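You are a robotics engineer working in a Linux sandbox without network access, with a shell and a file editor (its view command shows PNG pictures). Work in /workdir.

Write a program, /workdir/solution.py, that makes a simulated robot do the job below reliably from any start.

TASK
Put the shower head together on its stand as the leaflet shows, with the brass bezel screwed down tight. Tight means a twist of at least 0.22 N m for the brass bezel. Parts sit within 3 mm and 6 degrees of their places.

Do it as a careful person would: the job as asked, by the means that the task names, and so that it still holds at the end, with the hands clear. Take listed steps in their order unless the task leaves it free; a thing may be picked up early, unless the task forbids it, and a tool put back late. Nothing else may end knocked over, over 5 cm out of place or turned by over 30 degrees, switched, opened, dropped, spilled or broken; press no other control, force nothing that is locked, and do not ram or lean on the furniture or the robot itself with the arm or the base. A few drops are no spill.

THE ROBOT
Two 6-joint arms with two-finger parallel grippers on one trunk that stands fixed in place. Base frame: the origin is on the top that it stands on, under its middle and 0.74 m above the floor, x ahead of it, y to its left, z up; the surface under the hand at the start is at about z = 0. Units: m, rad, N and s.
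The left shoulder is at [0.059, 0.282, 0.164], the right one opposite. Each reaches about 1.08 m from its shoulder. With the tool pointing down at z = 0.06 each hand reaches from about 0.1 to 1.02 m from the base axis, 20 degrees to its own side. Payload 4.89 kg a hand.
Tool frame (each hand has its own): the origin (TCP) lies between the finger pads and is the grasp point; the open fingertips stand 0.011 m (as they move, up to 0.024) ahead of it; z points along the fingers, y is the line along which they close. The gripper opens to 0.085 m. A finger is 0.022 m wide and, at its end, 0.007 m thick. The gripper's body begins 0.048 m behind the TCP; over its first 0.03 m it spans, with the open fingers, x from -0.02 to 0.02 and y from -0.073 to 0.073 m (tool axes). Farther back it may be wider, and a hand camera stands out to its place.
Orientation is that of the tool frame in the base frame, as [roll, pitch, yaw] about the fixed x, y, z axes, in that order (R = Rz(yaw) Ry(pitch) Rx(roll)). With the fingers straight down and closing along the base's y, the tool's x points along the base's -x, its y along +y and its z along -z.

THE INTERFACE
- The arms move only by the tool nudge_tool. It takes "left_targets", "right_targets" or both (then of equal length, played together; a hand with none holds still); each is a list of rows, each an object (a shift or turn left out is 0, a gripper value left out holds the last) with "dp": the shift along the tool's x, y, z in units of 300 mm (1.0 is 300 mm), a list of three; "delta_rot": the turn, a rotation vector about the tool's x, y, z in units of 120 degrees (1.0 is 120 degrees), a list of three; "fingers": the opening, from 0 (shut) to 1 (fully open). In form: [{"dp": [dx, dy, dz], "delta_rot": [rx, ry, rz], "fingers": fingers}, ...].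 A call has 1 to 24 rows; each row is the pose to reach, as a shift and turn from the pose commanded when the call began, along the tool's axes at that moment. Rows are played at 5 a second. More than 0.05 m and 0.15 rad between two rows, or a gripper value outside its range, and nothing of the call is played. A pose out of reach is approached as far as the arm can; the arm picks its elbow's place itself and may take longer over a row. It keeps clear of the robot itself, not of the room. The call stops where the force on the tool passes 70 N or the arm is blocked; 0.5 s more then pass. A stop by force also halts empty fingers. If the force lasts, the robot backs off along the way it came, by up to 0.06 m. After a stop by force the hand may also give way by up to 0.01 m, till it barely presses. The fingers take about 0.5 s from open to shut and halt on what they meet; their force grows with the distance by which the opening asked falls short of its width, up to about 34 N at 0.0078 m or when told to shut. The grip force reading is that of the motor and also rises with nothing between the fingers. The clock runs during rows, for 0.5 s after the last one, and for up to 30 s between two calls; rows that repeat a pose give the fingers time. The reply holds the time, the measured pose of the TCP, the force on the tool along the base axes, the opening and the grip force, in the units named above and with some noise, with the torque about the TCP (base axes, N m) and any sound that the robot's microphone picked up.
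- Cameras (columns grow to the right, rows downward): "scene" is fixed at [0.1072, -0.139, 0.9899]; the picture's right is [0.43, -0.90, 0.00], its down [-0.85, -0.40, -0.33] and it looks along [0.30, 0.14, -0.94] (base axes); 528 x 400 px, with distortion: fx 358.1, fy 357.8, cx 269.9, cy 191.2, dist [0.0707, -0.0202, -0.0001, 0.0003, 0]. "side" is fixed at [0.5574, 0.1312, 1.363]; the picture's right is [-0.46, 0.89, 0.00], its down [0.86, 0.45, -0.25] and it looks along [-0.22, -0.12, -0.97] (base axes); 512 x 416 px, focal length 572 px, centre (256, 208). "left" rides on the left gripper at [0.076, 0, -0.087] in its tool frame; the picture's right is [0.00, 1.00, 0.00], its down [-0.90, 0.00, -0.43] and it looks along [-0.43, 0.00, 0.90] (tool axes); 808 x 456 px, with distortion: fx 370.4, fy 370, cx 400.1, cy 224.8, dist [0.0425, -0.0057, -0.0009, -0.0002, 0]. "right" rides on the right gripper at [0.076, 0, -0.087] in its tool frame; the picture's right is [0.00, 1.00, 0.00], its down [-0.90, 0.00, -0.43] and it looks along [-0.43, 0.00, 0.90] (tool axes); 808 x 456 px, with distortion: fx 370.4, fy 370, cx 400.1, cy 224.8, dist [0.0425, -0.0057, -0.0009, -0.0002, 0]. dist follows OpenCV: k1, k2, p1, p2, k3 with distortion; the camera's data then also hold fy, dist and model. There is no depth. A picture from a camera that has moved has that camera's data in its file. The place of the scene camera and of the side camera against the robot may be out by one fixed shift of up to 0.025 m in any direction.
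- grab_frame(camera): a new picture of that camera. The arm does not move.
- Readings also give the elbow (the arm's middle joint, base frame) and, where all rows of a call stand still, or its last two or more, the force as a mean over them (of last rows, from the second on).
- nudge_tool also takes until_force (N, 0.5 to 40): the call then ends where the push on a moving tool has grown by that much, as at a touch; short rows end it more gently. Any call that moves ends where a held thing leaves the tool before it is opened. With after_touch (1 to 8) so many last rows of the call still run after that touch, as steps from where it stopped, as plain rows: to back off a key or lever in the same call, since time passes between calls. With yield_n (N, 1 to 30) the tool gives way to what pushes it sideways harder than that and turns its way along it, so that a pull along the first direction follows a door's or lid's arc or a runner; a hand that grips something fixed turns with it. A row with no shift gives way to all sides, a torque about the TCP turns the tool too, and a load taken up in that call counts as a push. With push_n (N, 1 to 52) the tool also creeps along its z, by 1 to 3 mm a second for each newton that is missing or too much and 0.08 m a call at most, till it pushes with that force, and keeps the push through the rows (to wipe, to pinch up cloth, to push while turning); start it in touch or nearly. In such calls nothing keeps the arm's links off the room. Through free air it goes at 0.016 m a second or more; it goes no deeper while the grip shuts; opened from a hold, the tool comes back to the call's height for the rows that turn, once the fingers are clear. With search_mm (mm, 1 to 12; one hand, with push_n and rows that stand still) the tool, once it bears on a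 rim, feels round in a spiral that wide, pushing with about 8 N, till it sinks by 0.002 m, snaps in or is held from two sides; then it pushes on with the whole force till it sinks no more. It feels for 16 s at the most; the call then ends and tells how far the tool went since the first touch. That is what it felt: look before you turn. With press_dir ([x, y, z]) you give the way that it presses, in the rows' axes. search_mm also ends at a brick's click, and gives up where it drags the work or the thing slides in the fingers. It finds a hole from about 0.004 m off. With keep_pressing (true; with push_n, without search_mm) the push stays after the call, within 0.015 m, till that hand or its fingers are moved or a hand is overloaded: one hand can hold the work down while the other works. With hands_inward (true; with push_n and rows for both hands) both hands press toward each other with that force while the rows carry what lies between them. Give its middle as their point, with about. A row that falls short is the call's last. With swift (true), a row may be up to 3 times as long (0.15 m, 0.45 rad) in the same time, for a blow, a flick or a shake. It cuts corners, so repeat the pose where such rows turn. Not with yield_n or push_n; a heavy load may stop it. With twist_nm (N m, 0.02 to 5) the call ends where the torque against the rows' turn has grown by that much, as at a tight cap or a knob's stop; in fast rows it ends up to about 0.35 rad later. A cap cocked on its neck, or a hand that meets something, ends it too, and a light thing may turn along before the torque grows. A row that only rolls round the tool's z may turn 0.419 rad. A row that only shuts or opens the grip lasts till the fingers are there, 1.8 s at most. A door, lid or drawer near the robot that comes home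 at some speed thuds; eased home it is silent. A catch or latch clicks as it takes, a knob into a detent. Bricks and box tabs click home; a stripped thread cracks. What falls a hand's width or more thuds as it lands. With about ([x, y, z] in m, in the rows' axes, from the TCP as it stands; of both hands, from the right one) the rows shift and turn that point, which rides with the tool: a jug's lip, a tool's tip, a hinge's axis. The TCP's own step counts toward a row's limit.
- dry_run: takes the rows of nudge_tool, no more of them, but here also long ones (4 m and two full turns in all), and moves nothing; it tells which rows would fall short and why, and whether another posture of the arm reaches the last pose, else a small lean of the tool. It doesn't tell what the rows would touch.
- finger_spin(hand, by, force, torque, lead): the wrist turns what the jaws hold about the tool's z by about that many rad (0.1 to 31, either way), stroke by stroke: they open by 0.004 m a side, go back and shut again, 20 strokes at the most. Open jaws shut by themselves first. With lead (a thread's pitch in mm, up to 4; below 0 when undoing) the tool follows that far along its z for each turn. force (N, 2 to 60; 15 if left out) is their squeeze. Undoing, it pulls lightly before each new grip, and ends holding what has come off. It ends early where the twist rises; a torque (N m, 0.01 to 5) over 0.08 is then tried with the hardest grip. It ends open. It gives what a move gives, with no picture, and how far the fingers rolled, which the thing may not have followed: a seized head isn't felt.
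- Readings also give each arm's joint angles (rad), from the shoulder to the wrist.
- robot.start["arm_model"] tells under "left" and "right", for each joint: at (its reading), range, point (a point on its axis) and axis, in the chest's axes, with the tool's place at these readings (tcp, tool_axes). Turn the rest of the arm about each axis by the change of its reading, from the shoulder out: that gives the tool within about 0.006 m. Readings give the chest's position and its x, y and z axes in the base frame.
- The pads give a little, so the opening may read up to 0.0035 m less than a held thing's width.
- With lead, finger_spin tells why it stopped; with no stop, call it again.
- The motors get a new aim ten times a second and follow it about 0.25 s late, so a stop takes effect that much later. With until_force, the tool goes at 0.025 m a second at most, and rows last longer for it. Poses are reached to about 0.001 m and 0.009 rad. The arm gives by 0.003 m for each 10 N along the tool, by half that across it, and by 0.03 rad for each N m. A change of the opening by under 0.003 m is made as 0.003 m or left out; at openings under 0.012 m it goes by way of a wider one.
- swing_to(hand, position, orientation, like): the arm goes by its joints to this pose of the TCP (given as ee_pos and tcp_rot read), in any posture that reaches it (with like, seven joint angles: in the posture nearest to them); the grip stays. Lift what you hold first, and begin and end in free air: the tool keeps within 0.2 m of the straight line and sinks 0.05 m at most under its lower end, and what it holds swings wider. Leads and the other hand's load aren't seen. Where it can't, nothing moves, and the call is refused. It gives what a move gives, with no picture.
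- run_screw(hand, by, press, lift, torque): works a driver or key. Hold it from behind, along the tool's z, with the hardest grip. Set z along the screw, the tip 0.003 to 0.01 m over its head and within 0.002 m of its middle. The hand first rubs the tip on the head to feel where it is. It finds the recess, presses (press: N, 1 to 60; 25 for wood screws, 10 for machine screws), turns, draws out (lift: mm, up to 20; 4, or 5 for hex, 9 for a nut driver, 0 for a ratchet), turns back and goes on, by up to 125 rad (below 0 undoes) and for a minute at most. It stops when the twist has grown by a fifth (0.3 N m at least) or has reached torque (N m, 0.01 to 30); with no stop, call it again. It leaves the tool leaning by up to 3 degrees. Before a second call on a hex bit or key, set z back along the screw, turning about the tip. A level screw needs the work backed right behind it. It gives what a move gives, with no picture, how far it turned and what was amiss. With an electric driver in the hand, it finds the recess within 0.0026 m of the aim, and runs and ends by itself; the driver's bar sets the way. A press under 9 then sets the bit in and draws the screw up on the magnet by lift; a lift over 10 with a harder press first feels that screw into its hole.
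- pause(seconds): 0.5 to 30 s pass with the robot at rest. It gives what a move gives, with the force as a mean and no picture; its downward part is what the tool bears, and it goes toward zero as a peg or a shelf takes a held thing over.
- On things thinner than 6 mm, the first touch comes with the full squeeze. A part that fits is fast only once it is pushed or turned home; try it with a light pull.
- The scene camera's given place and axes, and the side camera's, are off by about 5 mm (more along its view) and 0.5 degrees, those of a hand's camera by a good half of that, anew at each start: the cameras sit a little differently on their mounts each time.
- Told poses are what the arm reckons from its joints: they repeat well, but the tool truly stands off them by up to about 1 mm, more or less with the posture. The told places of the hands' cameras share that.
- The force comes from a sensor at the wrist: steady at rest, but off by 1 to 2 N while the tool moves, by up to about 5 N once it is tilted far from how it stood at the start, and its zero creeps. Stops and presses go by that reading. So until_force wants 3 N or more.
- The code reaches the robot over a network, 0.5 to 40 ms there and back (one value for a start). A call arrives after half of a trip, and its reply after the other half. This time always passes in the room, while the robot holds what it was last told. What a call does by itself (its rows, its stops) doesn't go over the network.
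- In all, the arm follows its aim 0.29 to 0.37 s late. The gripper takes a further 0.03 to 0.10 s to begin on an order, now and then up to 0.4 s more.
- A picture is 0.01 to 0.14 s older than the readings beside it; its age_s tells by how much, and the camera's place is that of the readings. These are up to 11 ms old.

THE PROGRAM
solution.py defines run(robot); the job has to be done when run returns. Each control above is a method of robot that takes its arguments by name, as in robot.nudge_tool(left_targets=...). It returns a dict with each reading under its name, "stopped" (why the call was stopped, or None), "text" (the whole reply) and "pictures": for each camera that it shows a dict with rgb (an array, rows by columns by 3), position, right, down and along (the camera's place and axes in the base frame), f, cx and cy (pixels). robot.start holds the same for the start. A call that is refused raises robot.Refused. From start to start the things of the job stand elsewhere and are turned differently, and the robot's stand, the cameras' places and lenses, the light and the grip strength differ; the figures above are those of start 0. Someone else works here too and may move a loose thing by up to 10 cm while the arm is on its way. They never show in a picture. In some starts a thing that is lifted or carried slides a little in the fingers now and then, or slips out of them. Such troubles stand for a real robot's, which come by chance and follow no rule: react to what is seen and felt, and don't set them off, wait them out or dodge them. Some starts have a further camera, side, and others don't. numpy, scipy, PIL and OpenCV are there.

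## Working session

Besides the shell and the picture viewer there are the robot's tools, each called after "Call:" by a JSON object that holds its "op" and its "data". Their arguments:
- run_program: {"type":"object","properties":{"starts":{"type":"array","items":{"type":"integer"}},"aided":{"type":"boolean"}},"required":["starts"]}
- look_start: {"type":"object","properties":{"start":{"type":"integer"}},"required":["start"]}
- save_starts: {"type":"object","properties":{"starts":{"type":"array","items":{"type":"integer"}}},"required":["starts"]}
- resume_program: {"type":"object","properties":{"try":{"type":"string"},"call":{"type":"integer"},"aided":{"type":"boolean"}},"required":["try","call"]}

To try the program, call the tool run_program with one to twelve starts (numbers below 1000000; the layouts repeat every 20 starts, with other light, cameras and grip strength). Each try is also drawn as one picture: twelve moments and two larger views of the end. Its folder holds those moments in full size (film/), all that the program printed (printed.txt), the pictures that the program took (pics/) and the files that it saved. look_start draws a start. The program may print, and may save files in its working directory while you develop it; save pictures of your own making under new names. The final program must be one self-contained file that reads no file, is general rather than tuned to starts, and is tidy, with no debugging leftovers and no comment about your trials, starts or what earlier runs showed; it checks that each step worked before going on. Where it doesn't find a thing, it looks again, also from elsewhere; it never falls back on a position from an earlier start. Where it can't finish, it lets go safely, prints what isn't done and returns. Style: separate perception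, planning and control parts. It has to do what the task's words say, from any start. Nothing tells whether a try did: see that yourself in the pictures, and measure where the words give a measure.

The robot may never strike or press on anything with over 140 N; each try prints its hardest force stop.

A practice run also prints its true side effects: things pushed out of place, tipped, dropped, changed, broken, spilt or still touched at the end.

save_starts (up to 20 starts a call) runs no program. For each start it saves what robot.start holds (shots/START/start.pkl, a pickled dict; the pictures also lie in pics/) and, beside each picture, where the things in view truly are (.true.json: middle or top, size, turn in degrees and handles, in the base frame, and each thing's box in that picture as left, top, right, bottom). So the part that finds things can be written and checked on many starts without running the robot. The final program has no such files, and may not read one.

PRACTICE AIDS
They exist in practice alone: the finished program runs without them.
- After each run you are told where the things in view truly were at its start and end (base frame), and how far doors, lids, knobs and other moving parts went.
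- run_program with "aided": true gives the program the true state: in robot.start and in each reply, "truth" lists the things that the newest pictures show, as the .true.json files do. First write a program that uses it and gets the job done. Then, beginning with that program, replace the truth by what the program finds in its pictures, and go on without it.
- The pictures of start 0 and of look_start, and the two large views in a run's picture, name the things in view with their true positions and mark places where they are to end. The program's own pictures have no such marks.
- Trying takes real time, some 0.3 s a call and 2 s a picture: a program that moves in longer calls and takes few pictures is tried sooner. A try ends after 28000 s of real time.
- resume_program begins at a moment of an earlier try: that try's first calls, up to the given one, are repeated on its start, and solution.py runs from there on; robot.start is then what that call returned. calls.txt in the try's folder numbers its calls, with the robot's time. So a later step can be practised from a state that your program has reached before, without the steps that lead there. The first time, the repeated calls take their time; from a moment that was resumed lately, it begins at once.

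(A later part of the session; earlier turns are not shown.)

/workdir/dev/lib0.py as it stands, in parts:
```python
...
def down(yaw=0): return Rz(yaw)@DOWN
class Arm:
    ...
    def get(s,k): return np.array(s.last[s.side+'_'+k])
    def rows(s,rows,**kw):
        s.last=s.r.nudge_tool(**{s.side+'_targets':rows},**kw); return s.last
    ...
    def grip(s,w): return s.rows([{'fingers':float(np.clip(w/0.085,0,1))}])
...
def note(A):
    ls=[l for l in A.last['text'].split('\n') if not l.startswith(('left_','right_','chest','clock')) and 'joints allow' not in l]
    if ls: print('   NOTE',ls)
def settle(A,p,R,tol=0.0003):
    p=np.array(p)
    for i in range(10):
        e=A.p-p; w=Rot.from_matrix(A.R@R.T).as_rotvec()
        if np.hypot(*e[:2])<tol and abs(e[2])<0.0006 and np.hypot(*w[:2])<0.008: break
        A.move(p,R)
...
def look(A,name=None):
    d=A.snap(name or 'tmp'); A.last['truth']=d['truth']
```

Call:
{"op": "resume_program", "data": {"try": "019_start8", "call": 202, "aided": true}}

```text
start 8: the program ran to its end; ended at 310 s after 27 calls; force stops 0; side effects: sh bezel is still touched; picture: runs/021_start8/film.png
truly, at the start (base frame, m): filter screen middle [0.252, -0.149, 0.019], turned 34.0 degrees; swirl insert middle [0.453, -0.065, 0.018], turned 154.0 degrees; nozzle plate middle [0.485, 0.035, 0.018], turned -178.0 degrees; sealing ring middle [0.315, -0.24, 0.021], turned -90.0 degrees; brass bezel middle [0.444, -0.227, 0.018], turned 14.0 degrees; shower head leaflet middle [0.636, 0.001, 0.133], turned -90.0 degrees; shower head shell middle [0.335, -0.035, 0.062], turned -90.0 degrees; shower head board middle [0.37, -0.035, 0.011], turned -90.0 degrees
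truly, at the end (base frame, m): nozzle plate middle [0.336, -0.035, 0.118], turned 179.0 degrees; sealing ring middle [0.334, -0.036, 0.104], turned -90.0 degrees; brass bezel middle [0.335, -0.035, 0.113], turned 5.0 degrees; shower head shell middle [0.335, -0.035, 0.062], turned -90.0 degrees; shower head board middle [0.37, -0.035, 0.011], turned -90.0 degrees; shower head leaflet middle [0.636, 0.001, 0.133], turned -90.0 degrees
8]), (-90.0, [0.334, -0.036, 0.104]), (5.0, [0.335, -0.035, 0.113]), (-90.0, [0.335, -0.035, 0.062])] 
11 yaw 156.3 [ 0.3347 -0.0353  0.1287] F [-2.  -3.7  1.2] T [ 0.04 -0.03  0.13] 0.0592 [(179.0, [0.336, -0.035, 0.118]), (-90.0, [0.334, -0.036, 0.104]), (5.0, [0.335, -0.035, 0.113]), (-90.0, [0.335, -0.035, 0.062])] 
12 yaw 154.3 [ 0.3352 -0.0355  0.1287] F [-0.9 -4.1  1.7] T [-0.1   0.06  0.1 ] 0.0588 [(179.0, [0.336, -0.035, 0.118]), (-90.0, [0.334, -0.036, 0.104]), (5.0, [0.335, -0.035, 0.113]), (-90.0, [0.335, -0.035, 0.062])] 
13 yaw 152.2 [ 0.3352 -0.0355  0.1288] F [-1.3 -4.8  1.7] T [0.08 0.02 0.12] 0.0585 [(179.0, [0.336, -0.035, 0.118]), (-90.0, [0.334, -0.036, 0.104]), (5.0, [0.335, -0.035, 0.113]), (-90.0, [0.335, -0.035, 0.062])] 
14 yaw 150.9 [ 0.335  -0.0355  0.1288] F [-2.  -3.5  1.5] T [-0.13  0.09  0.55] 0.0585 [(179.0, [0.336, -0.035, 0.118]), (-90.0, [0.334, -0.036, 0.104]), (5.0, [0.335, -0.035, 0.113]), (-90.0, [0.335, -0.035, 0.062])] 
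15 yaw 149.2 [ 0.3352 -0.0356  0.1287] F [ 1.7 -1.3  0. ] T [0.11 0.06 0.63] 0.0588 [(179.0, [0.336, -0.035, 0.118]), (-90.0, [0.334, -0.036, 0.104]), (5.0, [0.335, -0.035, 0.113]), (-90.0, [0.335, -0.035, 0.062])] 
16 yaw 146.9 [ 0.3348 -0.0354  0.1285] F [-0.2 -3.   0.6] T [0.   0.02 0.59] 0.0592 [(179.0, [0.336, -0.035, 0.118]), (-90.0, [0.334, -0.036, 0.104]), (5.0, [0.335, -0.035, 0.113]), (-90.0, [0.335, -0.035, 0.062])] 
17 yaw 145.1 [ 0.335  -0.0354  0.1286] F [-1.2 -3.7  0.7] T [0.01 0.01 0.57] 0.0592 [(179.0, [0.336, -0.035, 0.118]), (-90.0, [0.334, -0.036, 0.104]), (5.0, [0.335, -0.035, 0.113]), (-90.0, [0.335, -0.035, 0.062])] 
18 yaw 142.7 [ 0.335  -0.0355  0.1287] F [-0.7 -3.5  0.7] T [-0.12  0.17  0.48] 0.0597 [(179.0, [0.336, -0.035, 0.118]), (-90.0, [0.334, -0.036, 0.104]), (5.0, [0.335, -0.035, 0.113]), (-90.0, [0.335, -0.035, 0.062])] 
19 yaw 140.8 [ 0.3352 -0.0356  0.1286] F [-2.4 -4.5  1.1] T [-0.04 -0.03  0.46] 0.0597 [(179.0, [0.336, -0.035, 0.118]), (-90.0, [0.334, -0.036, 0.104]), (5.0, [0.335, -0.035, 0.113]), (-90.0, [0.335, -0.035, 0.062])] 
20 yaw 138.7 [ 0.3349 -0.0354  0.1287] F [-3.  -4.9  0.6] T [ 0.02 -0.09  0.4 ] 0.0597 [(179.0, [0.336, -0.035, 0.118]), (-90.0, [0.334, -0.036, 0.104]), (5.0, [0.335, -0.035, 0.113]), (-90.0, [0.335, -0.035, 0.062])] 
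21 yaw 136.4 [ 0.335  -0.0355  0.1287] F [-1.7 -3.7  0.8] T [-0.05  0.04  0.32] 0.0597 [(179.0, [0.336, -0.035, 0.118]), (-90.0, [0.334, -0.036, 0.104]), (5.0, [0.335, -0.035, 0.113]), (-90.0, [0.335, -0.035, 0.062])]
```

```bash
cd /workdir && cat runs/021_start8/printed.txt
```

```text
grip yaw 179.7 [ 0.3348 -0.0353  0.1291] F [-0.5 -0.8  2.9] T [-0.36  0.06 -0.05] 0.0585 [(179.0, [0.336, -0.035, 0.119]), (-90.0, [0.334, -0.036, 0.104]), (12.0, [0.335, -0.035, 0.113]), (-90.0, [0.335, -0.035, 0.062])] 
0 yaw 178.3 [ 0.3348 -0.0352  0.1291] F [-0.5 -2.6  0.9] T [-0.15  0.11  0.19] 0.0585 [(179.0, [0.336, -0.035, 0.118]), (-90.0, [0.334, -0.036, 0.104]), (10.0, [0.335, -0.035, 0.113]), (-90.0, [0.335, -0.035, 0.062])] 
1 yaw 176.6 [ 0.3349 -0.0352  0.1291] F [-1.8 -3.4  2.1] T [-0.26  0.1   0.21] 0.0585 [(179.0, [0.336, -0.035, 0.118]), (-90.0, [0.334, -0.036, 0.104]), (9.0, [0.335, -0.035, 0.113]), (-90.0, [0.335, -0.035, 0.062])] 
2 yaw 174.7 [ 0.3349 -0.0352  0.129 ] F [-2.1 -4.   1.7] T [-0.12  0.04  0.48] 0.0585 [(179.0, [0.336, -0.035, 0.118]), (-90.0, [0.334, -0.036, 0.104]), (7.0, [0.335, -0.035, 0.113]), (-90.0, [0.335, -0.035, 0.062])] 
3 yaw 172.8 [ 0.3354 -0.0354  0.129 ] F [-1.2 -4.5  0.5] T [0.08 0.03 0.58] 0.0588 [(179.0, [0.336, -0.035, 0.118]), (-90.0, [0.334, -0.036, 0.104]), (5.0, [0.335, -0.035, 0.113]), (-90.0, [0.335, -0.035, 0.062])] 
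4 yaw 171.1 [ 0.3354 -0.0355  0.129 ] F [ 0.2 -1.1  0.4] T [ 0.04 -0.02  0.68] 0.0588 [(179.0, [0.336, -0.035, 0.118]), (-90.0, [0.334, -0.036, 0.104]), (5.0, [0.335, -0.035, 0.113]), (-90.0, [0.335, -0.035, 0.062])] 
5 yaw 168.9 [ 0.3352 -0.0355  0.1289] F [ 0.1 -1.1  0.3] T [ 0.08 -0.02  0.68] 0.0592 [(179.0, [0.336, -0.035, 0.118]), (-90.0, [0.334, -0.036, 0.104]), (5.0, [0.335, -0.035, 0.113]), (-90.0, [0.335, -0.035, 0.062])] 
6 yaw 166.7 [ 0.3355 -0.0355  0.1288] F [ 0.1 -3.4  0.7] T [0.03 0.06 0.51] 0.0592 [(179.0, [0.336, -0.035, 0.118]), (-90.0, [0.334, -0.036, 0.104]), (5.0, [0.335, -0.035, 0.113]), (-90.0, [0.335, -0.035, 0.062])] 
7 yaw 164.9 [ 0.3345 -0.0353  0.1288] F [ 0.3 -2.6  0.7] T [0.   0.   0.48] 0.0597 [(179.0, [0.336, -0.035, 0.118]), (-90.0, [0.334, -0.036, 0.104]), (5.0, [0.335, -0.035, 0.113]), (-90.0, [0.335, -0.035, 0.062])] 
8 yaw 162.7 [ 0.3348 -0.0354  0.1287] F [ 0.1 -1.3  0.1] T [-0.02 -0.02  0.4 ] 0.0597 [(179.0, [0.336, -0.035, 0.118]), (-90.0, [0.334, -0.036, 0.104]), (5.0, [0.335, -0.035, 0.113]), (-90.0, [0.335, -0.035, 0.062])] 
9 yaw 160.6 [ 0.335  -0.0355  0.1286] F [-0.1 -1.3  1. ] T [ 0.04 -0.02  0.36] 0.0597 [(179.0, [0.336, -0.035, 0.118]), (-90.0, [0.334, -0.036, 0.104]), (5.0, [0.335, -0.035, 0.113]), (-90.0, [0.335, -0.035, 0.062])] 
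10 yaw 158.2 [ 0.3354 -0.0356  0.1287] F [-0.2 -3.5  1. ] T [0.01 0.04 0.29] 0.0592 [(179.0, [0.336, -0.035, 0.118]), (-90.0, [0.334, -0.036, 0.104]), (5.0, [0.335, -0.035, 0.113]), (-90.0, [0.335, -0.035, 0.062])] 
11 yaw 156.3 [ 0.3347 -0.0353  0.1287] F [-2.  -3.7  1.2] T [ 0.04 -0.03  0.13] 0.0592 [(179.0, [0.336, -0.035, 0.118]), (-90.0, [0.334, -0.036, 0.104]), (5.0, [0.335, -0.035, 0.113]), (-90.0, [0.335, -0.035, 0.062])] 
12 yaw 154.3 [ 0.3352 -0.0355  0.1287] F [-0.9 -4.1  1.7] T [-0.1   0.06  0.1 ] 0.0588 [(179.0, [0.336, -0.035, 0.118]), (-90.0, [0.334, -0.036, 0.104]), (5.0, [0.335, -0.035, 0.113]), (-90.0, [0.335, -0.035, 0.062])] 
13 yaw 152.2 [ 0.3352 -0.0355  0.1288] F [-1.3 -4.8  1.7] T [0.08 0.02 0.12] 0.0585 [(179.0, [0.336, -0.035, 0.118]), (-90.0, [0.334, -0.036, 0.104]), (5.0, [0.335, -0.035, 0.113]), (-90.0, [0.335, -0.035, 0.062])] 
14 yaw 150.9 [ 0.335  -0.0355  0.1288] F [-2.  -3.5  1.5] T [-0.13  0.09  0.55] 0.0585 [(179.0, [0.336, -0.035, 0.118]), (-90.0, [0.334, -0.036, 0.104]), (5.0, [0.335, -0.035, 0.113]), (-90.0, [0.335, -0.035, 0.062])] 
15 yaw 149.2 [ 0.3352 -0.0356  0.1287] F [ 1.7 -1.3  0. ] T [0.11 0.06 0.63] 0.0588 [(179.0, [0.336, -0.035, 0.118]), (-90.0, [0.334, -0.036, 0.104]), (5.0, [0.335, -0.035, 0.113]), (-90.0, [0.335, -0.035, 0.062])] 
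16 yaw 146.9 [ 0.3348 -0.0354  0.1285] F [-0.2 -3.   0.6] T [0.   0.02 0.59] 0.0592 [(179.0, [0.336, -0.035, 0.118]), (-90.0, [0.334, -0.036, 0.104]), (5.0, [0.335, -0.035, 0.113]), (-90.0, [0.335, -0.035, 0.062])] 
17 yaw 145.1 [ 0.335  -0.0354  0.1286] F [-1.2 -3.7  0.7] T [0.01 0.01 0.57] 0.0592 [(179.0, [0.336, -0.035, 0.118]), (-90.0, [0.334, -0.036, 0.104]), (5.0, [0.335, -0.035, 0.113]), (-90.0, [0.335, -0.035, 0.062])] 
18 yaw 142.7 [ 0.335  -0.0355  0.1287] F [-0.7 -3.5  0.7] T [-0.12  0.17  0.48] 0.0597 [(179.0, [0.336, -0.035, 0.118]), (-90.0, [0.334, -0.036, 0.104]), (5.0, [0.335, -0.035, 0.113]), (-90.0, [0.335, -0.035, 0.062])] 
19 yaw 140.8 [ 0.3352 -0.0356  0.1286] F [-2.4 -4.5  1.1] T [-0.04 -0.03  0.46] 0.0597 [(179.0, [0.336, -0.035, 0.118]), (-90.0, [0.334, -0.036, 0.104]), (5.0, [0.335, -0.035, 0.113]), (-90.0, [0.335, -0.035, 0.062])] 
20 yaw 138.7 [ 0.3349 -0.0354  0.1287] F [-3.  -4.9  0.6] T [ 0.02 -0.09  0.4 ] 0.0597 [(179.0, [0.336, -0.035, 0.118]), (-90.0, [0.334, -0.036, 0.104]), (5.0, [0.335, -0.035, 0.113]), (-90.0, [0.335, -0.035, 0.062])] 
21 yaw 136.4 [ 0.335  -0.0355  0.1287] F [-1.7 -3.7  0.8] T [-0.05  0.04  0.32] 0.0597 [(179.0, [0.336, -0.035, 0.118]), (-90.0, [0.334, -0.036, 0.104]), (5.0, [0.335, -0.035, 0.113]), (-90.0, [0.335, -0.035, 0.062])] 
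```

```bash
cd /workdir && cat > dev/e14.py <<'EOF'
def run(robot):
    A=Arm(robot,'right'); R=down(0); N=('brass bezel','sealing ring','nozzle plate','shower head shell')
    A.rows([{}]); look(A)
    def rep(tag):
        print(tag,'t',A.last['clock'],'yaw %.1f'%np.degrees(A.get('tcp_rot')[2]),A.p,'F',A.get('wrist_force'),'T',A.get('wrist_torque'),A.get('opening'),[(t['yaw'],t['centre']) for t in A.last['truth'] if t['name'] in N],A.last['stopped'] or ''); note(A)
    rep('start')
    A.last=robot.pause(seconds=15); rep('pause')
    for k in range(3):
        A.grip(0); rep('grip')
        A.rows([{'delta_rot':[0,0,i/120]} for i in range(1,20)],twist_nm=0.35); rep('twist')
        A.grip(0.07); rep('open')
    for k in range(3):
        A.last=robot.finger_spin(hand='right',by=6.28,lead=2,torque=0.3); rep('spin')
EOF
cat dev/lib0.py dev/e14.py > solution.py; head -206 runs/020_start8/calls.txt | tail -6
```

```text
201 282.7 s finger_spin
202 282.7 s grab_frame
203 295.1 s finger_spin
204 295.1 s grab_frame
205 306.9 s finger_spin
206 306.9 s grab_frame
```

Call:
{"op": "resume_program", "data": {"try": "020_start8", "call": 204, "aided": true}}

```text
start 8: the program ran to its end; ended at 358 s after 15 calls; force stops 0; side effects: none; picture: runs/022_start8/film.png
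truly, at the start (base frame, m): filter screen middle [0.252, -0.149, 0.019], turned 34.0 degrees; swirl insert middle [0.453, -0.065, 0.018], turned 154.0 degrees; nozzle plate middle [0.485, 0.035, 0.018], turned -178.0 degrees; sealing ring middle [0.315, -0.24, 0.021], turned -90.0 degrees; brass bezel middle [0.444, -0.227, 0.018], turned 14.0 degrees; shower head leaflet middle [0.636, 0.001, 0.133], turned -90.0 degrees; shower head shell middle [0.335, -0.035, 0.062], turned -90.0 degrees; shower head board middle [0.37, -0.035, 0.011], turned -90.0 degrees
truly, at the end (base frame, m): nozzle plate middle [0.335, -0.036, 0.118], turned 179.0 degrees; sealing ring middle [0.334, -0.037, 0.104], turned -90.0 degrees; brass bezel middle [0.334, -0.036, 0.113], turned 3.0 degrees; shower head shell middle [0.334, -0.036, 0.062], turned -90.0 degrees; shower head board middle [0.37, -0.035, 0.011], turned -90.0 degrees; shower head leaflet middle [0.636, 0.001, 0.133], turned -90.0 degrees
ew by the amount asked; the commanded pose is now the measured one
   NOTE ['stopped in row 3 (right hand): the torque grew by the amount asked; the commanded pose is now the measured one']
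open t 319.2 yaw 172.5 [ 0.3342 -0.0355  0.128 ] F [ 0.2 -0.3  0.5] T [ 0.06  0.01 -0.02] 0.07 [(179.0, [0.335, -0.035, 0.118]), (-90.0, [0.334, -0.036, 0.104]), (3.0, [0.335, -0.035, 0.113]), (-90.0, [0.335, -0.035, 0.062])] 
grip t 320.9 yaw 172.4 [ 0.3341 -0.0356  0.1281] F [0.7 0.5 0.3] T [ 0.31 -0.14  0.24] 0.0585 [(179.0, [0.335, -0.035, 0.118]), (-90.0, [0.334, -0.036, 0.104]), (3.0, [0.335, -0.035, 0.113]), (-90.0, [0.335, -0.035, 0.062])] 
twist t 322.0 yaw 172.0 [ 0.3339 -0.0354  0.1282] F [-0.1  0.1  0.3] T [ 0.45 -0.17  0.  ] 0.0585 [(179.0, [0.335, -0.035, 0.118]), (-90.0, [0.334, -0.036, 0.104]), (3.0, [0.335, -0.035, 0.113]), (-90.0, [0.335, -0.035, 0.062])] stopped in row 3 (right hand): the torque grew by the amount asked; the commanded pose is now the measured one
   NOTE ['stopped in row 3 (right hand): the torque grew by the amount asked; the commanded pose is now the measured one']
open t 323.0 yaw 172.5 [ 0.3339 -0.0354  0.1281] F [-0.3  0.1  0. ] T [ 0.02 -0.06 -0.01] 0.07 [(179.0, [0.335, -0.035, 0.118]), (-90.0, [0.334, -0.036, 0.104]), (3.0, [0.335, -0.035, 0.113]), (-90.0, [0.335, -0.035, 0.062])] 
spin t 334.9 yaw 172.2 [ 0.3337 -0.0355  0.1281] F [-0.1  0.2  0.8] T [-0.01 -0.02 -0.02] 0.0733 [(179.0, [0.335, -0.035, 0.118]), (-90.0, [0.334, -0.036, 0.104]), (3.0, [0.334, -0.035, 0.113]), (-90.0, [0.334, -0.035, 0.062])] the twist at the wrist rose to the torque asked for
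   NOTE ['fingers rolled: 0.0', 'strokes: 2', 'stopped: the twist at the wrist rose to the torque asked for']
spin t 346.8 yaw 171.9 [ 0.3334 -0.0356  0.1279] F [-0.4 -0.1  0.6] T [ 0.05 -0.08 -0.01] 0.0733 [(179.0, [0.335, -0.035, 0.118]), (-90.0, [0.334, -0.036, 0.104]), (3.0, [0.334, -0.036, 0.113]), (-90.0, [0.334, -0.036, 0.062])] the twist at the wrist rose to the torque asked for
   NOTE ['fingers rolled: 0.0', 'strokes: 2', 'stopped: the twist at the wrist rose to the torque asked for']
spin t 358.3 yaw 171.9 [ 0.3333 -0.0357  0.1277] F [0.  0.1 0.6] T [ 0.   -0.02 -0.01] 0.0733 [(179.0, [0.335, -0.036, 0.118]), (-90.0, [0.334, -0.037, 0.104]), (3.0, [0.334, -0.036, 0.113]), (-90.0, [0.334, -0.036, 0.062])] the twist at the wrist rose to the torque asked for
   NOTE ['fingers rolled: 0.0', 'strokes: 2', 'stopped: the twist at the wrist rose to the torque asked for']
```

```bash
cd /workdir && cat runs/022_start8/printed.txt
```

```text
start t 296.0 yaw 173.1 [ 0.3346 -0.0355  0.1281] F [ 0.2 -0.2  0.9] T [ 0.05  0.02 -0.01] 0.0733 [(179.0, [0.335, -0.035, 0.118]), (-90.0, [0.334, -0.036, 0.104]), (3.0, [0.335, -0.035, 0.113]), (-90.0, [0.335, -0.035, 0.062])] 
pause t 311.6 yaw 173.1 [ 0.3346 -0.0355  0.1281] F [ 0.1 -0.1  0.5] T [0.03 0.01 0.  ] 0.0733 [(179.0, [0.335, -0.035, 0.118]), (-90.0, [0.334, -0.036, 0.104]), (3.0, [0.335, -0.035, 0.113]), (-90.0, [0.335, -0.035, 0.062])] 
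grip t 313.3 yaw 172.9 [ 0.3345 -0.0355  0.1282] F [0.1 1.  0.4] T [-0.33  0.02  0.07] 0.0585 [(179.0, [0.335, -0.035, 0.118]), (-90.0, [0.334, -0.036, 0.104]), (3.0, [0.335, -0.035, 0.113]), (-90.0, [0.335, -0.035, 0.062])] 
twist t 314.3 yaw 172.5 [ 0.3344 -0.0355  0.1281] F [0.3 1.2 0.8] T [ 0.01 -0.08  0.12] 0.0585 [(179.0, [0.335, -0.035, 0.118]), (-90.0, [0.334, -0.036, 0.104]), (3.0, [0.335, -0.035, 0.113]), (-90.0, [0.335, -0.035, 0.062])] stopped in row 3 (right hand): the torque grew by the amount asked; the commanded pose is now the measured one
   NOTE ['stopped in row 3 (right hand): the torque grew by the amount asked; the commanded pose is now the measured one']
open t 315.4 yaw 172.5 [ 0.3344 -0.0355  0.1281] F [-0.1 -0.2  1. ] T [ 0.06 -0.04 -0.02] 0.07 [(179.0, [0.335, -0.035, 0.118]), (-90.0, [0.334, -0.036, 0.104]), (3.0, [0.335, -0.035, 0.113]), (-90.0, [0.335, -0.035, 0.062])] 
grip t 317.1 yaw 172.4 [ 0.3343 -0.0355  0.1281] F [0.6 1.1 1.1] T [-0.45  0.1  -0.06] 0.0585 [(179.0, [0.335, -0.035, 0.118]), (-90.0, [0.334, -0.036, 0.104]), (3.0, [0.335, -0.035, 0.113]), (-90.0, [0.335, -0.035, 0.062])] 
twist t 318.2 yaw 172.0 [ 0.3342 -0.0355  0.1281] F [-1.1 -0.7  2.7] T [-0.23  0.11 -0.29] 0.0585 [(179.0, [0.335, -0.035, 0.118]), (-90.0, [0.334, -0.036, 0.104]), (3.0, [0.335, -0.035, 0.113]), (-90.0, [0.335, -0.035, 0.062])] stopped in row 3 (right hand): the torque grew by the amount asked; the commanded pose is now the measured one
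   NOTE ['stopped in row 3 (right hand): the torque grew by the amount asked; the commanded pose is now the measured one']
open t 319.2 yaw 172.5 [ 0.3342 -0.0355  0.128 ] F [ 0.2 -0.3  0.5] T [ 0.06  0.01 -0.02] 0.07 [(179.0, [0.335, -0.035, 0.118]), (-90.0, [0.334, -0.036, 0.104]), (3.0, [0.335, -0.035, 0.113]), (-90.0, [0.335, -0.035, 0.062])] 
grip t 320.9 yaw 172.4 [ 0.3341 -0.0356  0.1281] F [0.7 0.5 0.3] T [ 0.31 -0.14  0.24] 0.0585 [(179.0, [0.335, -0.035, 0.118]), (-90.0, [0.334, -0.036, 0.104]), (3.0, [0.335, -0.035, 0.113]), (-90.0, [0.335, -0.035, 0.062])] 
twist t 322.0 yaw 172.0 [ 0.3339 -0.0354  0.1282] F [-0.1  0.1  0.3] T [ 0.45 -0.17  0.  ] 0.0585 [(179.0, [0.335, -0.035, 0.118]), (-90.0, [0.334, -0.036, 0.104]), (3.0, [0.335, -0.035, 0.113]), (-90.0, [0.335, -0.035, 0.062])] stopped in row 3 (right hand): the torque grew by the amount asked; the commanded pose is now the measured one
   NOTE ['stopped in row 3 (right hand): the torque grew by the amount asked; the commanded pose is now the measured one']
open t 323.0 yaw 172.5 [ 0.3339 -0.0354  0.1281] F [-0.3  0.1  0. ] T [ 0.02 -0.06 -0.01] 0.07 [(179.0, [0.335, -0.035, 0.118]), (-90.0, [0.334, -0.036, 0.104]), (3.0, [0.335, -0.035, 0.113]), (-90.0, [0.335, -0.035, 0.062])] 
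spin t 334.9 yaw 172.2 [ 0.3337 -0.0355  0.1281] F [-0.1  0.2  0.8] T [-0.01 -0.02 -0.02] 0.0733 [(179.0, [0.335, -0.035, 0.118]), (-90.0, [0.334, -0.036, 0.104]), (3.0, [0.334, -0.035, 0.113]), (-90.0, [0.334, -0.035, 0.062])] the twist at the wrist rose to the torque asked for
   NOTE ['fingers rolled: 0.0', 'strokes: 2', 'stopped: the twist at the wrist rose to the torque asked for']
spin t 346.8 yaw 171.9 [ 0.3334 -0.0356  0.1279] F [-0.4 -0.1  0.6] T [ 0.05 -0.08 -0.01] 0.0733 [(179.0, [0.335, -0.035, 0.118]), (-90.0, [0.334, -0.036, 0.104]), (3.0, [0.334, -0.036, 0.113]), (-90.0, [0.334, -0.036, 0.062])] the twist at the wrist rose to the torque asked for
   NOTE ['fingers rolled: 0.0', 'strokes: 2', 'stopped: the twist at the wrist rose to the torque asked for']
spin t 358.3 yaw 171.9 [ 0.3333 -0.0357  0.1277] F [0.  0.1 0.6] T [ 0.   -0.02 -0.01] 0.0733 [(179.0, [0.335, -0.036, 0.118]), (-90.0, [0.334, -0.037, 0.104]), (3.0, [0.334, -0.036, 0.113]), (-90.0, [0.334, -0.036, 0.062])] the twist at the wrist rose to the torque asked for
   NOTE ['fingers rolled: 0.0', 'strokes: 2', 'stopped: the twist at the wrist rose to the torque asked for']
```

```bash
cd /workdir && cat > dev/e15.py <<'EOF'
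def run(robot):
    A=Arm(robot,'right'); R=down(0); N=('brass bezel','sealing ring','nozzle plate','shower head shell')
    A.rows([{}]); sh=np.array([0.335,-0.035,0]); look(A)
    def rep(tag):
        print(tag,'yaw %.1f'%np.degrees(A.get('tcp_rot')[2]),A.p,'F',A.get('wrist_force'),'T',A.get('wrist_torque'),A.get('opening'),A.get('gripper_force'),[(t['yaw'],t['centre']) for t in A.last['truth'] if t['name'] in N[:1]],A.last['stopped'] or ''); note(A)
    for z in (0.127,0.133):
      for w in (0.0575,0.056,0.054,0.0):
        A.grip(0.068); settle(A,sh+z*up,R); A.grip(w); T=[]
        for i in range(6): A.rows([{}]); T.append(A.get('wrist_torque'))
        rep(f'z {z} w {w}'); print('    std',np.std(T,0),'mean',np.mean(T,0))
    A.grip(0.068); settle(A,sh+0.129*up,R)
    A.last=robot.finger_spin(hand='right',by=3,lead=2); rep('spin')
    A.last=robot.finger_spin(hand='right',by=3,lead=2); rep('spin')
EOF
cat dev/lib0.py dev/e15.py > solution.py
```

```text
(no output)
```

Call:
{"op": "resume_program", "data": {"try": "019_start8", "call": 202, "aided": true}}

```text
start 8: the program ran to its end; ended at 424 s after 115 calls; force stops 0; side effects: none; picture: runs/023_start8/film.png
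truly, at the start (base frame, m): filter screen middle [0.252, -0.149, 0.019], turned 34.0 degrees; swirl insert middle [0.453, -0.065, 0.018], turned 154.0 degrees; nozzle plate middle [0.485, 0.035, 0.018], turned -178.0 degrees; sealing ring middle [0.315, -0.24, 0.021], turned -90.0 degrees; brass bezel middle [0.444, -0.227, 0.018], turned 14.0 degrees; shower head leaflet middle [0.636, 0.001, 0.133], turned -90.0 degrees; shower head shell middle [0.335, -0.035, 0.062], turned -90.0 degrees; shower head board middle [0.37, -0.035, 0.011], turned -90.0 degrees
truly, at the end (base frame, m): nozzle plate middle [0.335, -0.036, 0.119], turned -177.0 degrees; sealing ring middle [0.336, -0.037, 0.081], turned -88.0 degrees; brass bezel middle [0.334, -0.035, 0.113], turned 6.0 degrees; shower head shell middle [0.334, -0.035, 0.062], turned -90.0 degrees; shower head board middle [0.37, -0.035, 0.011], turned -90.0 degrees; shower head leaflet middle [0.636, 0.001, 0.133], turned -90.0 degrees
z 0.127 w 0.0575 yaw -179.8 [ 0.335  -0.0353  0.1275] F [ 1.  -3.   1.3] T [0.02 0.14 0.  ] 0.0585 1.3 [(12.0, [0.335, -0.035, 0.113])] 
    std [0.0157 0.0271 0.0076] mean [0.0217 0.11   0.005 ]
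z 0.127 w 0.056 yaw -179.8 [ 0.3349 -0.0353  0.1273] F [1.5 0.3 0.7] T [0.33 0.   0.1 ] 0.0585 17.6 [(12.0, [0.335, -0.035, 0.113])] 
    std [0.1949 0.0839 0.1147] mean [ 0.0983  0.0517 -0.0033]
z 0.127 w 0.054 yaw -179.7 [ 0.335  -0.0351  0.1273] F [-0.8 -0.7  5. ] T [-0.15  0.05 -0.08] 0.0585 17.4 [(12.0, [0.335, -0.035, 0.113])] 
    std [0.162  0.0869 0.0732] mean [-0.01   -0.0483  0.005 ]
z 0.127 w 0.0 yaw -179.7 [ 0.3348 -0.0351  0.1272] F [ 1.2 -4.4  1.7] T [ 0.55 -0.06 -0.06] 0.0585 30.1 [(12.0, [0.335, -0.035, 0.113])] 
    std [0.4034 0.0711 0.0869] mean [ 0.2133 -0.0967 -0.015 ]
z 0.133 w 0.0575 yaw 179.7 [ 0.3337 -0.0355  0.1338] F [ 0.  -1.   1.7] T [-0.03  0.01 -0.02] 0.0585 1.2 [(12.0, [0.335, -0.035, 0.113])] 
    std [0.0197 0.0304 0.009 ] mean [-0.0467  0.005  -0.0083]
z 0.133 w 0.056 yaw 179.8 [ 0.335  -0.0353  0.1333] F [ 1.7 -2.9  1. ] T [-0.01 -0.07  0.01] 0.0585 18.1 [(12.0, [0.335, -0.035, 0.113])] 
    std [0.0452 0.035  0.0134] mean [ 0.0283 -0.0867  0.0283]
z 0.133 w 0.054 yaw -179.9 [ 0.3346 -0.0352  0.1329] F [0.5 0.4 1.3] T [ 0.22 -0.07  0.09] 0.0585 18.3 [(12.0, [0.335, -0.035, 0.113])] 
    std [0.1617 0.0528 0.0923] mean [ 0.1167 -0.015  -0.0017]
z 0.133 w 0.0 yaw 179.7 [ 0.335  -0.0352  0.1339] F [-2.  -2.6  1.3] T [-0.17  0.13 -0.01] 0.0585 31.0 [(11.0, [0.334, -0.035, 0.113])] 
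    std [0.1256 0.0324 0.0285] mean [-0.2417  0.1083  0.0117]
spin yaw 168.5 [ 0.3343 -0.0353  0.1289] F [ 0.3 -0.1  0.7] T [0.04 0.01 0.  ] 0.0736 0.1 [(3.0, [0.334, -0.035, 0.113])] it turns too hard, or the strokes slip, at about 1.03 N m
   NOTE ['fingers rolled: 0.209', 'strokes: 3', 'stopped: it turns too hard, or the strokes slip, at about 1.03 N m']
spin yaw 146.9 [ 0.3341 -0.0354  0.1288] F [-0.1 -0.5  0.8] T [ 0.09 -0.04 -0.02] 0.074 0.2 [(6.0, [0.334, -0.035, 0.113])] it turns too hard, or the strokes slip, at about 0.89 N m
   NOTE ['fingers rolled: 0.401', 'strokes: 3', 'stopped: it turns too hard, or the strokes slip, at about 0.89 N m']
```

```bash
cd /workdir && cat runs/023_start8/printed.txt
```

```text
z 0.127 w 0.0575 yaw -179.8 [ 0.335  -0.0353  0.1275] F [ 1.  -3.   1.3] T [0.02 0.14 0.  ] 0.0585 1.3 [(12.0, [0.335, -0.035, 0.113])] 
    std [0.0157 0.0271 0.0076] mean [0.0217 0.11   0.005 ]
z 0.127 w 0.056 yaw -179.8 [ 0.3349 -0.0353  0.1273] F [1.5 0.3 0.7] T [0.33 0.   0.1 ] 0.0585 17.6 [(12.0, [0.335, -0.035, 0.113])] 
    std [0.1949 0.0839 0.1147] mean [ 0.0983  0.0517 -0.0033]
z 0.127 w 0.054 yaw -179.7 [ 0.335  -0.0351  0.1273] F [-0.8 -0.7  5. ] T [-0.15  0.05 -0.08] 0.0585 17.4 [(12.0, [0.335, -0.035, 0.113])] 
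    std [0.162  0.0869 0.0732] mean [-0.01   -0.0483  0.005 ]
z 0.127 w 0.0 yaw -179.7 [ 0.3348 -0.0351  0.1272] F [ 1.2 -4.4  1.7] T [ 0.55 -0.06 -0.06] 0.0585 30.1 [(12.0, [0.335, -0.035, 0.113])] 
    std [0.4034 0.0711 0.0869] mean [ 0.2133 -0.0967 -0.015 ]
z 0.133 w 0.0575 yaw 179.7 [ 0.3337 -0.0355  0.1338] F [ 0.  -1.   1.7] T [-0.03  0.01 -0.02] 0.0585 1.2 [(12.0, [0.335, -0.035, 0.113])] 
    std [0.0197 0.0304 0.009 ] mean [-0.0467  0.005  -0.0083]
z 0.133 w 0.056 yaw 179.8 [ 0.335  -0.0353  0.1333] F [ 1.7 -2.9  1. ] T [-0.01 -0.07  0.01] 0.0585 18.1 [(12.0, [0.335, -0.035, 0.113])] 
    std [0.0452 0.035  0.0134] mean [ 0.0283 -0.0867  0.0283]
z 0.133 w 0.054 yaw -179.9 [ 0.3346 -0.0352  0.1329] F [0.5 0.4 1.3] T [ 0.22 -0.07  0.09] 0.0585 18.3 [(12.0, [0.335, -0.035, 0.113])] 
    std [0.1617 0.0528 0.0923] mean [ 0.1167 -0.015  -0.0017]
z 0.133 w 0.0 yaw 179.7 [ 0.335  -0.0352  0.1339] F [-2.  -2.6  1.3] T [-0.17  0.13 -0.01] 0.0585 31.0 [(11.0, [0.334, -0.035, 0.113])] 
    std [0.1256 0.0324 0.0285] mean [-0.2417  0.1083  0.0117]
spin yaw 168.5 [ 0.3343 -0.0353  0.1289] F [ 0.3 -0.1  0.7] T [0.04 0.01 0.  ] 0.0736 0.1 [(3.0, [0.334, -0.035, 0.113])] it turns too hard, or the strokes slip, at about 1.03 N m
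   NOTE ['fingers rolled: 0.209', 'strokes: 3', 'stopped: it turns too hard, or the strokes slip, at about 1.03 N m']
spin yaw 146.9 [ 0.3341 -0.0354  0.1288] F [-0.1 -0.5  0.8] T [ 0.09 -0.04 -0.02] 0.074 0.2 [(6.0, [0.334, -0.035, 0.113])] it turns too hard, or the strokes slip, at about 0.89 N m
   NOTE ['fingers rolled: 0.401', 'strokes: 3', 'stopped: it turns too hard, or the strokes slip, at about 0.89 N m']
```

```bash
cd /workdir && cat > dev/e16.py <<'EOF'
import time
def run(robot):
    A=Arm(robot,'right'); R=down(0); N=('brass bezel','sealing ring','nozzle plate','shower head shell')
    A.rows([{}]); sh=np.array([0.335,-0.035,0]); look(A); t0=time.time()
    def rep(tag):
        print(tag,'t',A.last['clock'],'real %.0f'%(time.time()-t0),'yaw %.1f'%np.degrees(A.get('tcp_rot')[2]),A.p,'F',A.get('wrist_force'),'T',A.get('wrist_torque'),A.get('opening'),A.get('gripper_force'),[(t['yaw'],t['centre']) for t in A.last['truth'] if t['name'] in N[:2]],A.last['stopped'] or ''); note(A)
    A.grip(0.068); settle(A,sh+0.134*up,R); rep('start')
    A.last=robot.finger_spin(hand='right',by=12,lead=2,torque=0.07,force=10); rep('spin')
    A.grip(0.068); settle(A,sh+0.132*up,R); A.grip(0.056); rep('grip')
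    for k in range(14):
        A.rows([{'delta_rot':[0,0,1.5/120]}]); T=[A.get('wrist_torque')[2]]
        for i in range(3): A.rows([{}]); T.append(A.get('wrist_torque')[2])
        rep(k); print('     ',np.array(T),np.mean(T))
EOF
cat dev/lib0.py dev/e16.py > solution.py
```

```text
(no output)
```

Call:
{"op": "resume_program", "data": {"try": "019_start8", "call": 200, "aided": true}}

```text
start 8: the program ran to its end; ended at 336 s after 82 calls; force stops 0; side effects: sh bezel is still touched; picture: runs/024_start8/film.png
truly, at the start (base frame, m): filter screen middle [0.252, -0.149, 0.019], turned 34.0 degrees; swirl insert middle [0.453, -0.065, 0.018], turned 154.0 degrees; nozzle plate middle [0.485, 0.035, 0.018], turned -178.0 degrees; sealing ring middle [0.315, -0.24, 0.021], turned -90.0 degrees; brass bezel middle [0.444, -0.227, 0.018], turned 14.0 degrees; shower head leaflet middle [0.636, 0.001, 0.133], turned -90.0 degrees; shower head shell middle [0.335, -0.035, 0.062], turned -90.0 degrees; shower head board middle [0.37, -0.035, 0.011], turned -90.0 degrees
truly, at the end (base frame, m): nozzle plate middle [0.336, -0.035, 0.119], turned 179.0 degrees; sealing ring middle [0.334, -0.036, 0.104], turned -90.0 degrees; brass bezel middle [0.335, -0.035, 0.115], turned -24.0 degrees; shower head shell middle [0.335, -0.035, 0.062], turned -90.0 degrees; shower head board middle [0.37, -0.035, 0.011], turned -90.0 degrees; shower head leaflet middle [0.636, 0.001, 0.133], turned -90.0 degrees
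.036, 0.104]), (-7.0, [0.335, -0.035, 0.115])] 
      [-0.02 -0.03  0.03 -0.02] -0.010000000000000002
3 t 300.3 real 155 yaw 174.2 [ 0.3346 -0.0351  0.1317] F [-2.4 -3.8  0.3] T [ 0.12 -0.02  0.02] 0.0597 18.4 [(-90.0, [0.334, -0.036, 0.104]), (-8.0, [0.335, -0.035, 0.115])] 
      [ 0.01 -0.04  0.03  0.02] 0.005
4 t 303.8 real 175 yaw 172.7 [ 0.3346 -0.0351  0.1316] F [-1.1 -1.4  1.4] T [ 0.23 -0.06 -0.02] 0.0597 17.5 [(-90.0, [0.334, -0.036, 0.104]), (-10.0, [0.335, -0.035, 0.115])] 
      [-0.03 -0.03 -0.06 -0.02] -0.034999999999999996
5 t 307.2 real 195 yaw 171.2 [ 0.3346 -0.0351  0.1316] F [1.1 0.6 0.7] T [ 0.14 -0.02  0.03] 0.0597 17.4 [(-90.0, [0.334, -0.036, 0.104]), (-12.0, [0.335, -0.035, 0.115])] 
      [0.03 0.01 0.02 0.03] 0.0225
6 t 311.6 real 221 yaw 169.7 [ 0.3346 -0.0351  0.1317] F [ 0.3 -0.6  0.4] T [-0.03  0.17 -0.04] 0.0597 17.8 [(-90.0, [0.334, -0.036, 0.104]), (-13.0, [0.335, -0.035, 0.115])] 
      [-0.05 -0.02  0.02 -0.04] -0.0225
7 t 315.1 real 241 yaw 168.1 [ 0.3346 -0.0351  0.1318] F [-0.2 -0.8  0.4] T [0.22 0.   0.01] 0.0597 17.3 [(-90.0, [0.334, -0.036, 0.104]), (-15.0, [0.335, -0.035, 0.115])] 
      [ 0.03 -0.03 -0.01  0.01] 0.0
8 t 318.5 real 259 yaw 166.6 [ 0.3346 -0.0351  0.1319] F [-0.5 -0.5  0.2] T [-0.11  0.07 -0.04] 0.0597 17.4 [(-90.0, [0.334, -0.036, 0.104]), (-16.0, [0.335, -0.035, 0.115])] 
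      [ 0.03  0.    0.03 -0.04] 0.004999999999999999
9 t 322.0 real 278 yaw 165.1 [ 0.3346 -0.0351  0.132 ] F [0.4 0.  0.5] T [ 0.19 -0.03  0.04] 0.0597 17.3 [(-90.0, [0.334, -0.036, 0.104]), (-18.0, [0.335, -0.035, 0.115])] 
      [0.02 0.02 0.01 0.04] 0.0225
10 t 325.4 real 296 yaw 163.5 [ 0.3346 -0.0351  0.1321] F [ 0.4 -0.8  0.5] T [0.26 0.04 0.03] 0.0597 17.4 [(-90.0, [0.334, -0.036, 0.104]), (-19.0, [0.335, -0.035, 0.115])] 
      [ 0.   -0.04 -0.02  0.03] -0.0075
11 t 328.9 real 316 yaw 162.0 [ 0.3346 -0.0351  0.1322] F [0.3 0.4 0.6] T [-0.19  0.07 -0.01] 0.0597 17.7 [(-90.0, [0.334, -0.036, 0.104]), (-21.0, [0.335, -0.035, 0.115])] 
      [ 0.03  0.04 -0.02 -0.01] 0.01
12 t 332.4 real 334 yaw 160.5 [ 0.3346 -0.0348  0.1322] F [-0.9 -2.  -0.2] T [-0.05  0.04  0.04] 0.0597 17.7 [(-90.0, [0.334, -0.036, 0.104]), (-23.0, [0.335, -0.035, 0.115])] 
      [ 0.02 -0.01 -0.04  0.04] 0.0025000000000000005
13 t 335.8 real 352 yaw 158.9 [ 0.3346 -0.0348  0.1323] F [0.2 0.1 0.8] T [-0.16  0.07 -0.02] 0.0597 17.4 [(-90.0, [0.334, -0.036, 0.104]), (-24.0, [0.335, -0.035, 0.115])] 
      [ 0.05  0.   -0.04 -0.02] -0.0024999999999999996
```

```bash
cd /workdir && cat $(ls -d runs/* | tail -1)/printed.txt
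```

```text
start t 263.4 real 10 yaw 180.0 [ 0.3342 -0.035   0.1337] F [0.1 0.  0.7] T [0.02 0.02 0.02] 0.068 0.1 [(-90.0, [0.334, -0.036, 0.104]), (11.0, [0.335, -0.035, 0.115])] 
spin t 275.5 real 61 yaw 166.3 [ 0.3342 -0.0353  0.1335] F [ 0.3 -0.4  0.9] T [0.08 0.02 0.01] 0.0733 0.0 [(-90.0, [0.334, -0.036, 0.104]), (-3.0, [0.335, -0.035, 0.115])] the twist at the wrist rose to the torque asked for
   NOTE ['fingers rolled: 0.244', 'strokes: 2', 'stopped: the twist at the wrist rose to the torque asked for']
grip t 286.5 real 76 yaw 179.9 [ 0.3345 -0.0352  0.1316] F [-1.1 -2.9  0.6] T [-0.13  0.11 -0.04] 0.0597 17.8 [(-90.0, [0.334, -0.036, 0.104]), (-3.0, [0.335, -0.035, 0.115])] 
0 t 289.9 real 94 yaw 178.7 [ 0.3345 -0.0352  0.1316] F [-2.4 -4.5  1.3] T [ 0.01  0.08 -0.03] 0.0597 17.9 [(-90.0, [0.334, -0.036, 0.104]), (-4.0, [0.335, -0.035, 0.115])] 
      [ 0.04  0.    0.04 -0.03] 0.0125
1 t 293.4 real 115 yaw 177.3 [ 0.3345 -0.0351  0.1316] F [-2.  -3.1  0.2] T [-0.04  0.07 -0.02] 0.0597 17.3 [(-90.0, [0.334, -0.036, 0.104]), (-5.0, [0.335, -0.035, 0.115])] 
      [ 0.05 -0.01 -0.01 -0.02] 0.0024999999999999996
2 t 296.9 real 135 yaw 175.7 [ 0.3346 -0.0351  0.1316] F [-2.8 -4.2  0.5] T [ 0.18  0.01 -0.02] 0.0597 16.8 [(-90.0, [0.334, -0.036, 0.104]), (-7.0, [0.335, -0.035, 0.115])] 
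      [-0.02 -0.03  0.03 -0.02] -0.010000000000000002
3 t 300.3 real 155 yaw 174.2 [ 0.3346 -0.0351  0.1317] F [-2.4 -3.8  0.3] T [ 0.12 -0.02  0.02] 0.0597 18.4 [(-90.0, [0.334, -0.036, 0.104]), (-8.0, [0.335, -0.035, 0.115])] 
      [ 0.01 -0.04  0.03  0.02] 0.005
4 t 303.8 real 175 yaw 172.7 [ 0.3346 -0.0351  0.1316] F [-1.1 -1.4  1.4] T [ 0.23 -0.06 -0.02] 0.0597 17.5 [(-90.0, [0.334, -0.036, 0.104]), (-10.0, [0.335, -0.035, 0.115])] 
      [-0.03 -0.03 -0.06 -0.02] -0.034999999999999996
5 t 307.2 real 195 yaw 171.2 [ 0.3346 -0.0351  0.1316] F [1.1 0.6 0.7] T [ 0.14 -0.02  0.03] 0.0597 17.4 [(-90.0, [0.334, -0.036, 0.104]), (-12.0, [0.335, -0.035, 0.115])] 
      [0.03 0.01 0.02 0.03] 0.0225
6 t 311.6 real 221 yaw 169.7 [ 0.3346 -0.0351  0.1317] F [ 0.3 -0.6  0.4] T [-0.03  0.17 -0.04] 0.0597 17.8 [(-90.0, [0.334, -0.036, 0.104]), (-13.0, [0.335, -0.035, 0.115])] 
      [-0.05 -0.02  0.02 -0.04] -0.0225
7 t 315.1 real 241 yaw 168.1 [ 0.3346 -0.0351  0.1318] F [-0.2 -0.8  0.4] T [0.22 0.   0.01] 0.0597 17.3 [(-90.0, [0.334, -0.036, 0.104]), (-15.0, [0.335, -0.035, 0.115])] 
      [ 0.03 -0.03 -0.01  0.01] 0.0
8 t 318.5 real 259 yaw 166.6 [ 0.3346 -0.0351  0.1319] F [-0.5 -0.5  0.2] T [-0.11  0.07 -0.04] 0.0597 17.4 [(-90.0, [0.334, -0.036, 0.104]), (-16.0, [0.335, -0.035, 0.115])] 
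      [ 0.03  0.    0.03 -0.04] 0.004999999999999999
9 t 322.0 real 278 yaw 165.1 [ 0.3346 -0.0351  0.132 ] F [0.4 0.  0.5] T [ 0.19 -0.03  0.04] 0.0597 17.3 [(-90.0, [0.334, -0.036, 0.104]), (-18.0, [0.335, -0.035, 0.115])] 
      [0.02 0.02 0.01 0.04] 0.0225
10 t 325.4 real 296 yaw 163.5 [ 0.3346 -0.0351  0.1321] F [ 0.4 -0.8  0.5] T [0.26 0.04 0.03] 0.0597 17.4 [(-90.0, [0.334, -0.036, 0.104]), (-19.0, [0.335, -0.035, 0.115])] 
      [ 0.   -0.04 -0.02  0.03] -0.0075
11 t 328.9 real 316 yaw 162.0 [ 0.3346 -0.0351  0.1322] F [0.3 0.4 0.6] T [-0.19  0.07 -0.01] 0.0597 17.7 [(-90.0, [0.334, -0.036, 0.104]), (-21.0, [0.335, -0.035, 0.115])] 
      [ 0.03  0.04 -0.02 -0.01] 0.01
12 t 332.4 real 334 yaw 160.5 [ 0.3346 -0.0348  0.1322] F [-0.9 -2.  -0.2] T [-0.05  0.04  0.04] 0.0597 17.7 [(-90.0, [0.334, -0.036, 0.104]), (-23.0, [0.335, -0.035, 0.115])] 
      [ 0.02 -0.01 -0.04  0.04] 0.0025000000000000005
13 t 335.8 real 352 yaw 158.9 [ 0.3346 -0.0348  0.1323] F [0.2 0.1 0.8] T [-0.16  0.07 -0.02] 0.0597 17.4 [(-90.0, [0.334, -0.036, 0.104]), (-24.0, [0.335, -0.035, 0.115])] 
      [ 0.05  0.   -0.04 -0.02] -0.0024999999999999996
```

```bash
cd /workdir && cat > dev/e17.py <<'EOF'
import time
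def run(robot):
    A=Arm(robot,'right'); R=down(0); N=('brass bezel','sealing ring','nozzle plate','shower head shell')
    A.rows([{}]); sh=np.array([0.335,-0.035,0]); look(A); t0=time.time(); print(list(A.last))
    def rep(tag):
        print(tag,'t',A.last['clock'],'real %.0f'%(time.time()-t0),'q7',A.get('joint angles')[6],A.p,A.get('tcp_rot'),'F',A.get('wrist_force'),'T',A.get('wrist_torque'),A.get('opening'),A.get('gripper_force'),[(t['yaw'],t['centre']) for t in A.last['truth'] if t['name'] in (N[0],N[1],N[3])],(A.last['stopped'] or '')[:70]); note(A)
    def roll(a,step=0.41,**kw):
        n=int(np.ceil(abs(a)/step)); q=A.get('joint angles')[6]
        A.rows([{'delta_rot':[0,0,a*i/n/np.radians(120)]} for i in range(1,n+1)],**kw); return A.get('joint angles')[6]-q
    done=0; goal=6*np.pi-0.35
    A.grip(0.055); rep('grip')
    while done<goal-0.02:
        a=min(2.8-A.get('joint angles')[6],goal-done)
        done+=roll(a,push_n=4,twist_nm=0.3); rep('stroke %.2f'%done)
        if A.last['stopped']: break
        if A.get('joint angles')[6]>1.9:
            A.grip(0.069); roll(-2.6-A.get('joint angles')[6]); rep('back'); A.grip(0.055)
    roll(0.6,0.03,twist_nm=0.25); rep('slow')
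    for k in range(5):
        roll(np.radians(1.2)); rep(k)
    A.grip(0.07); rep('open')
EOF
cat dev/lib0.py dev/e17.py > solution.py
```

```text
(no output)
```

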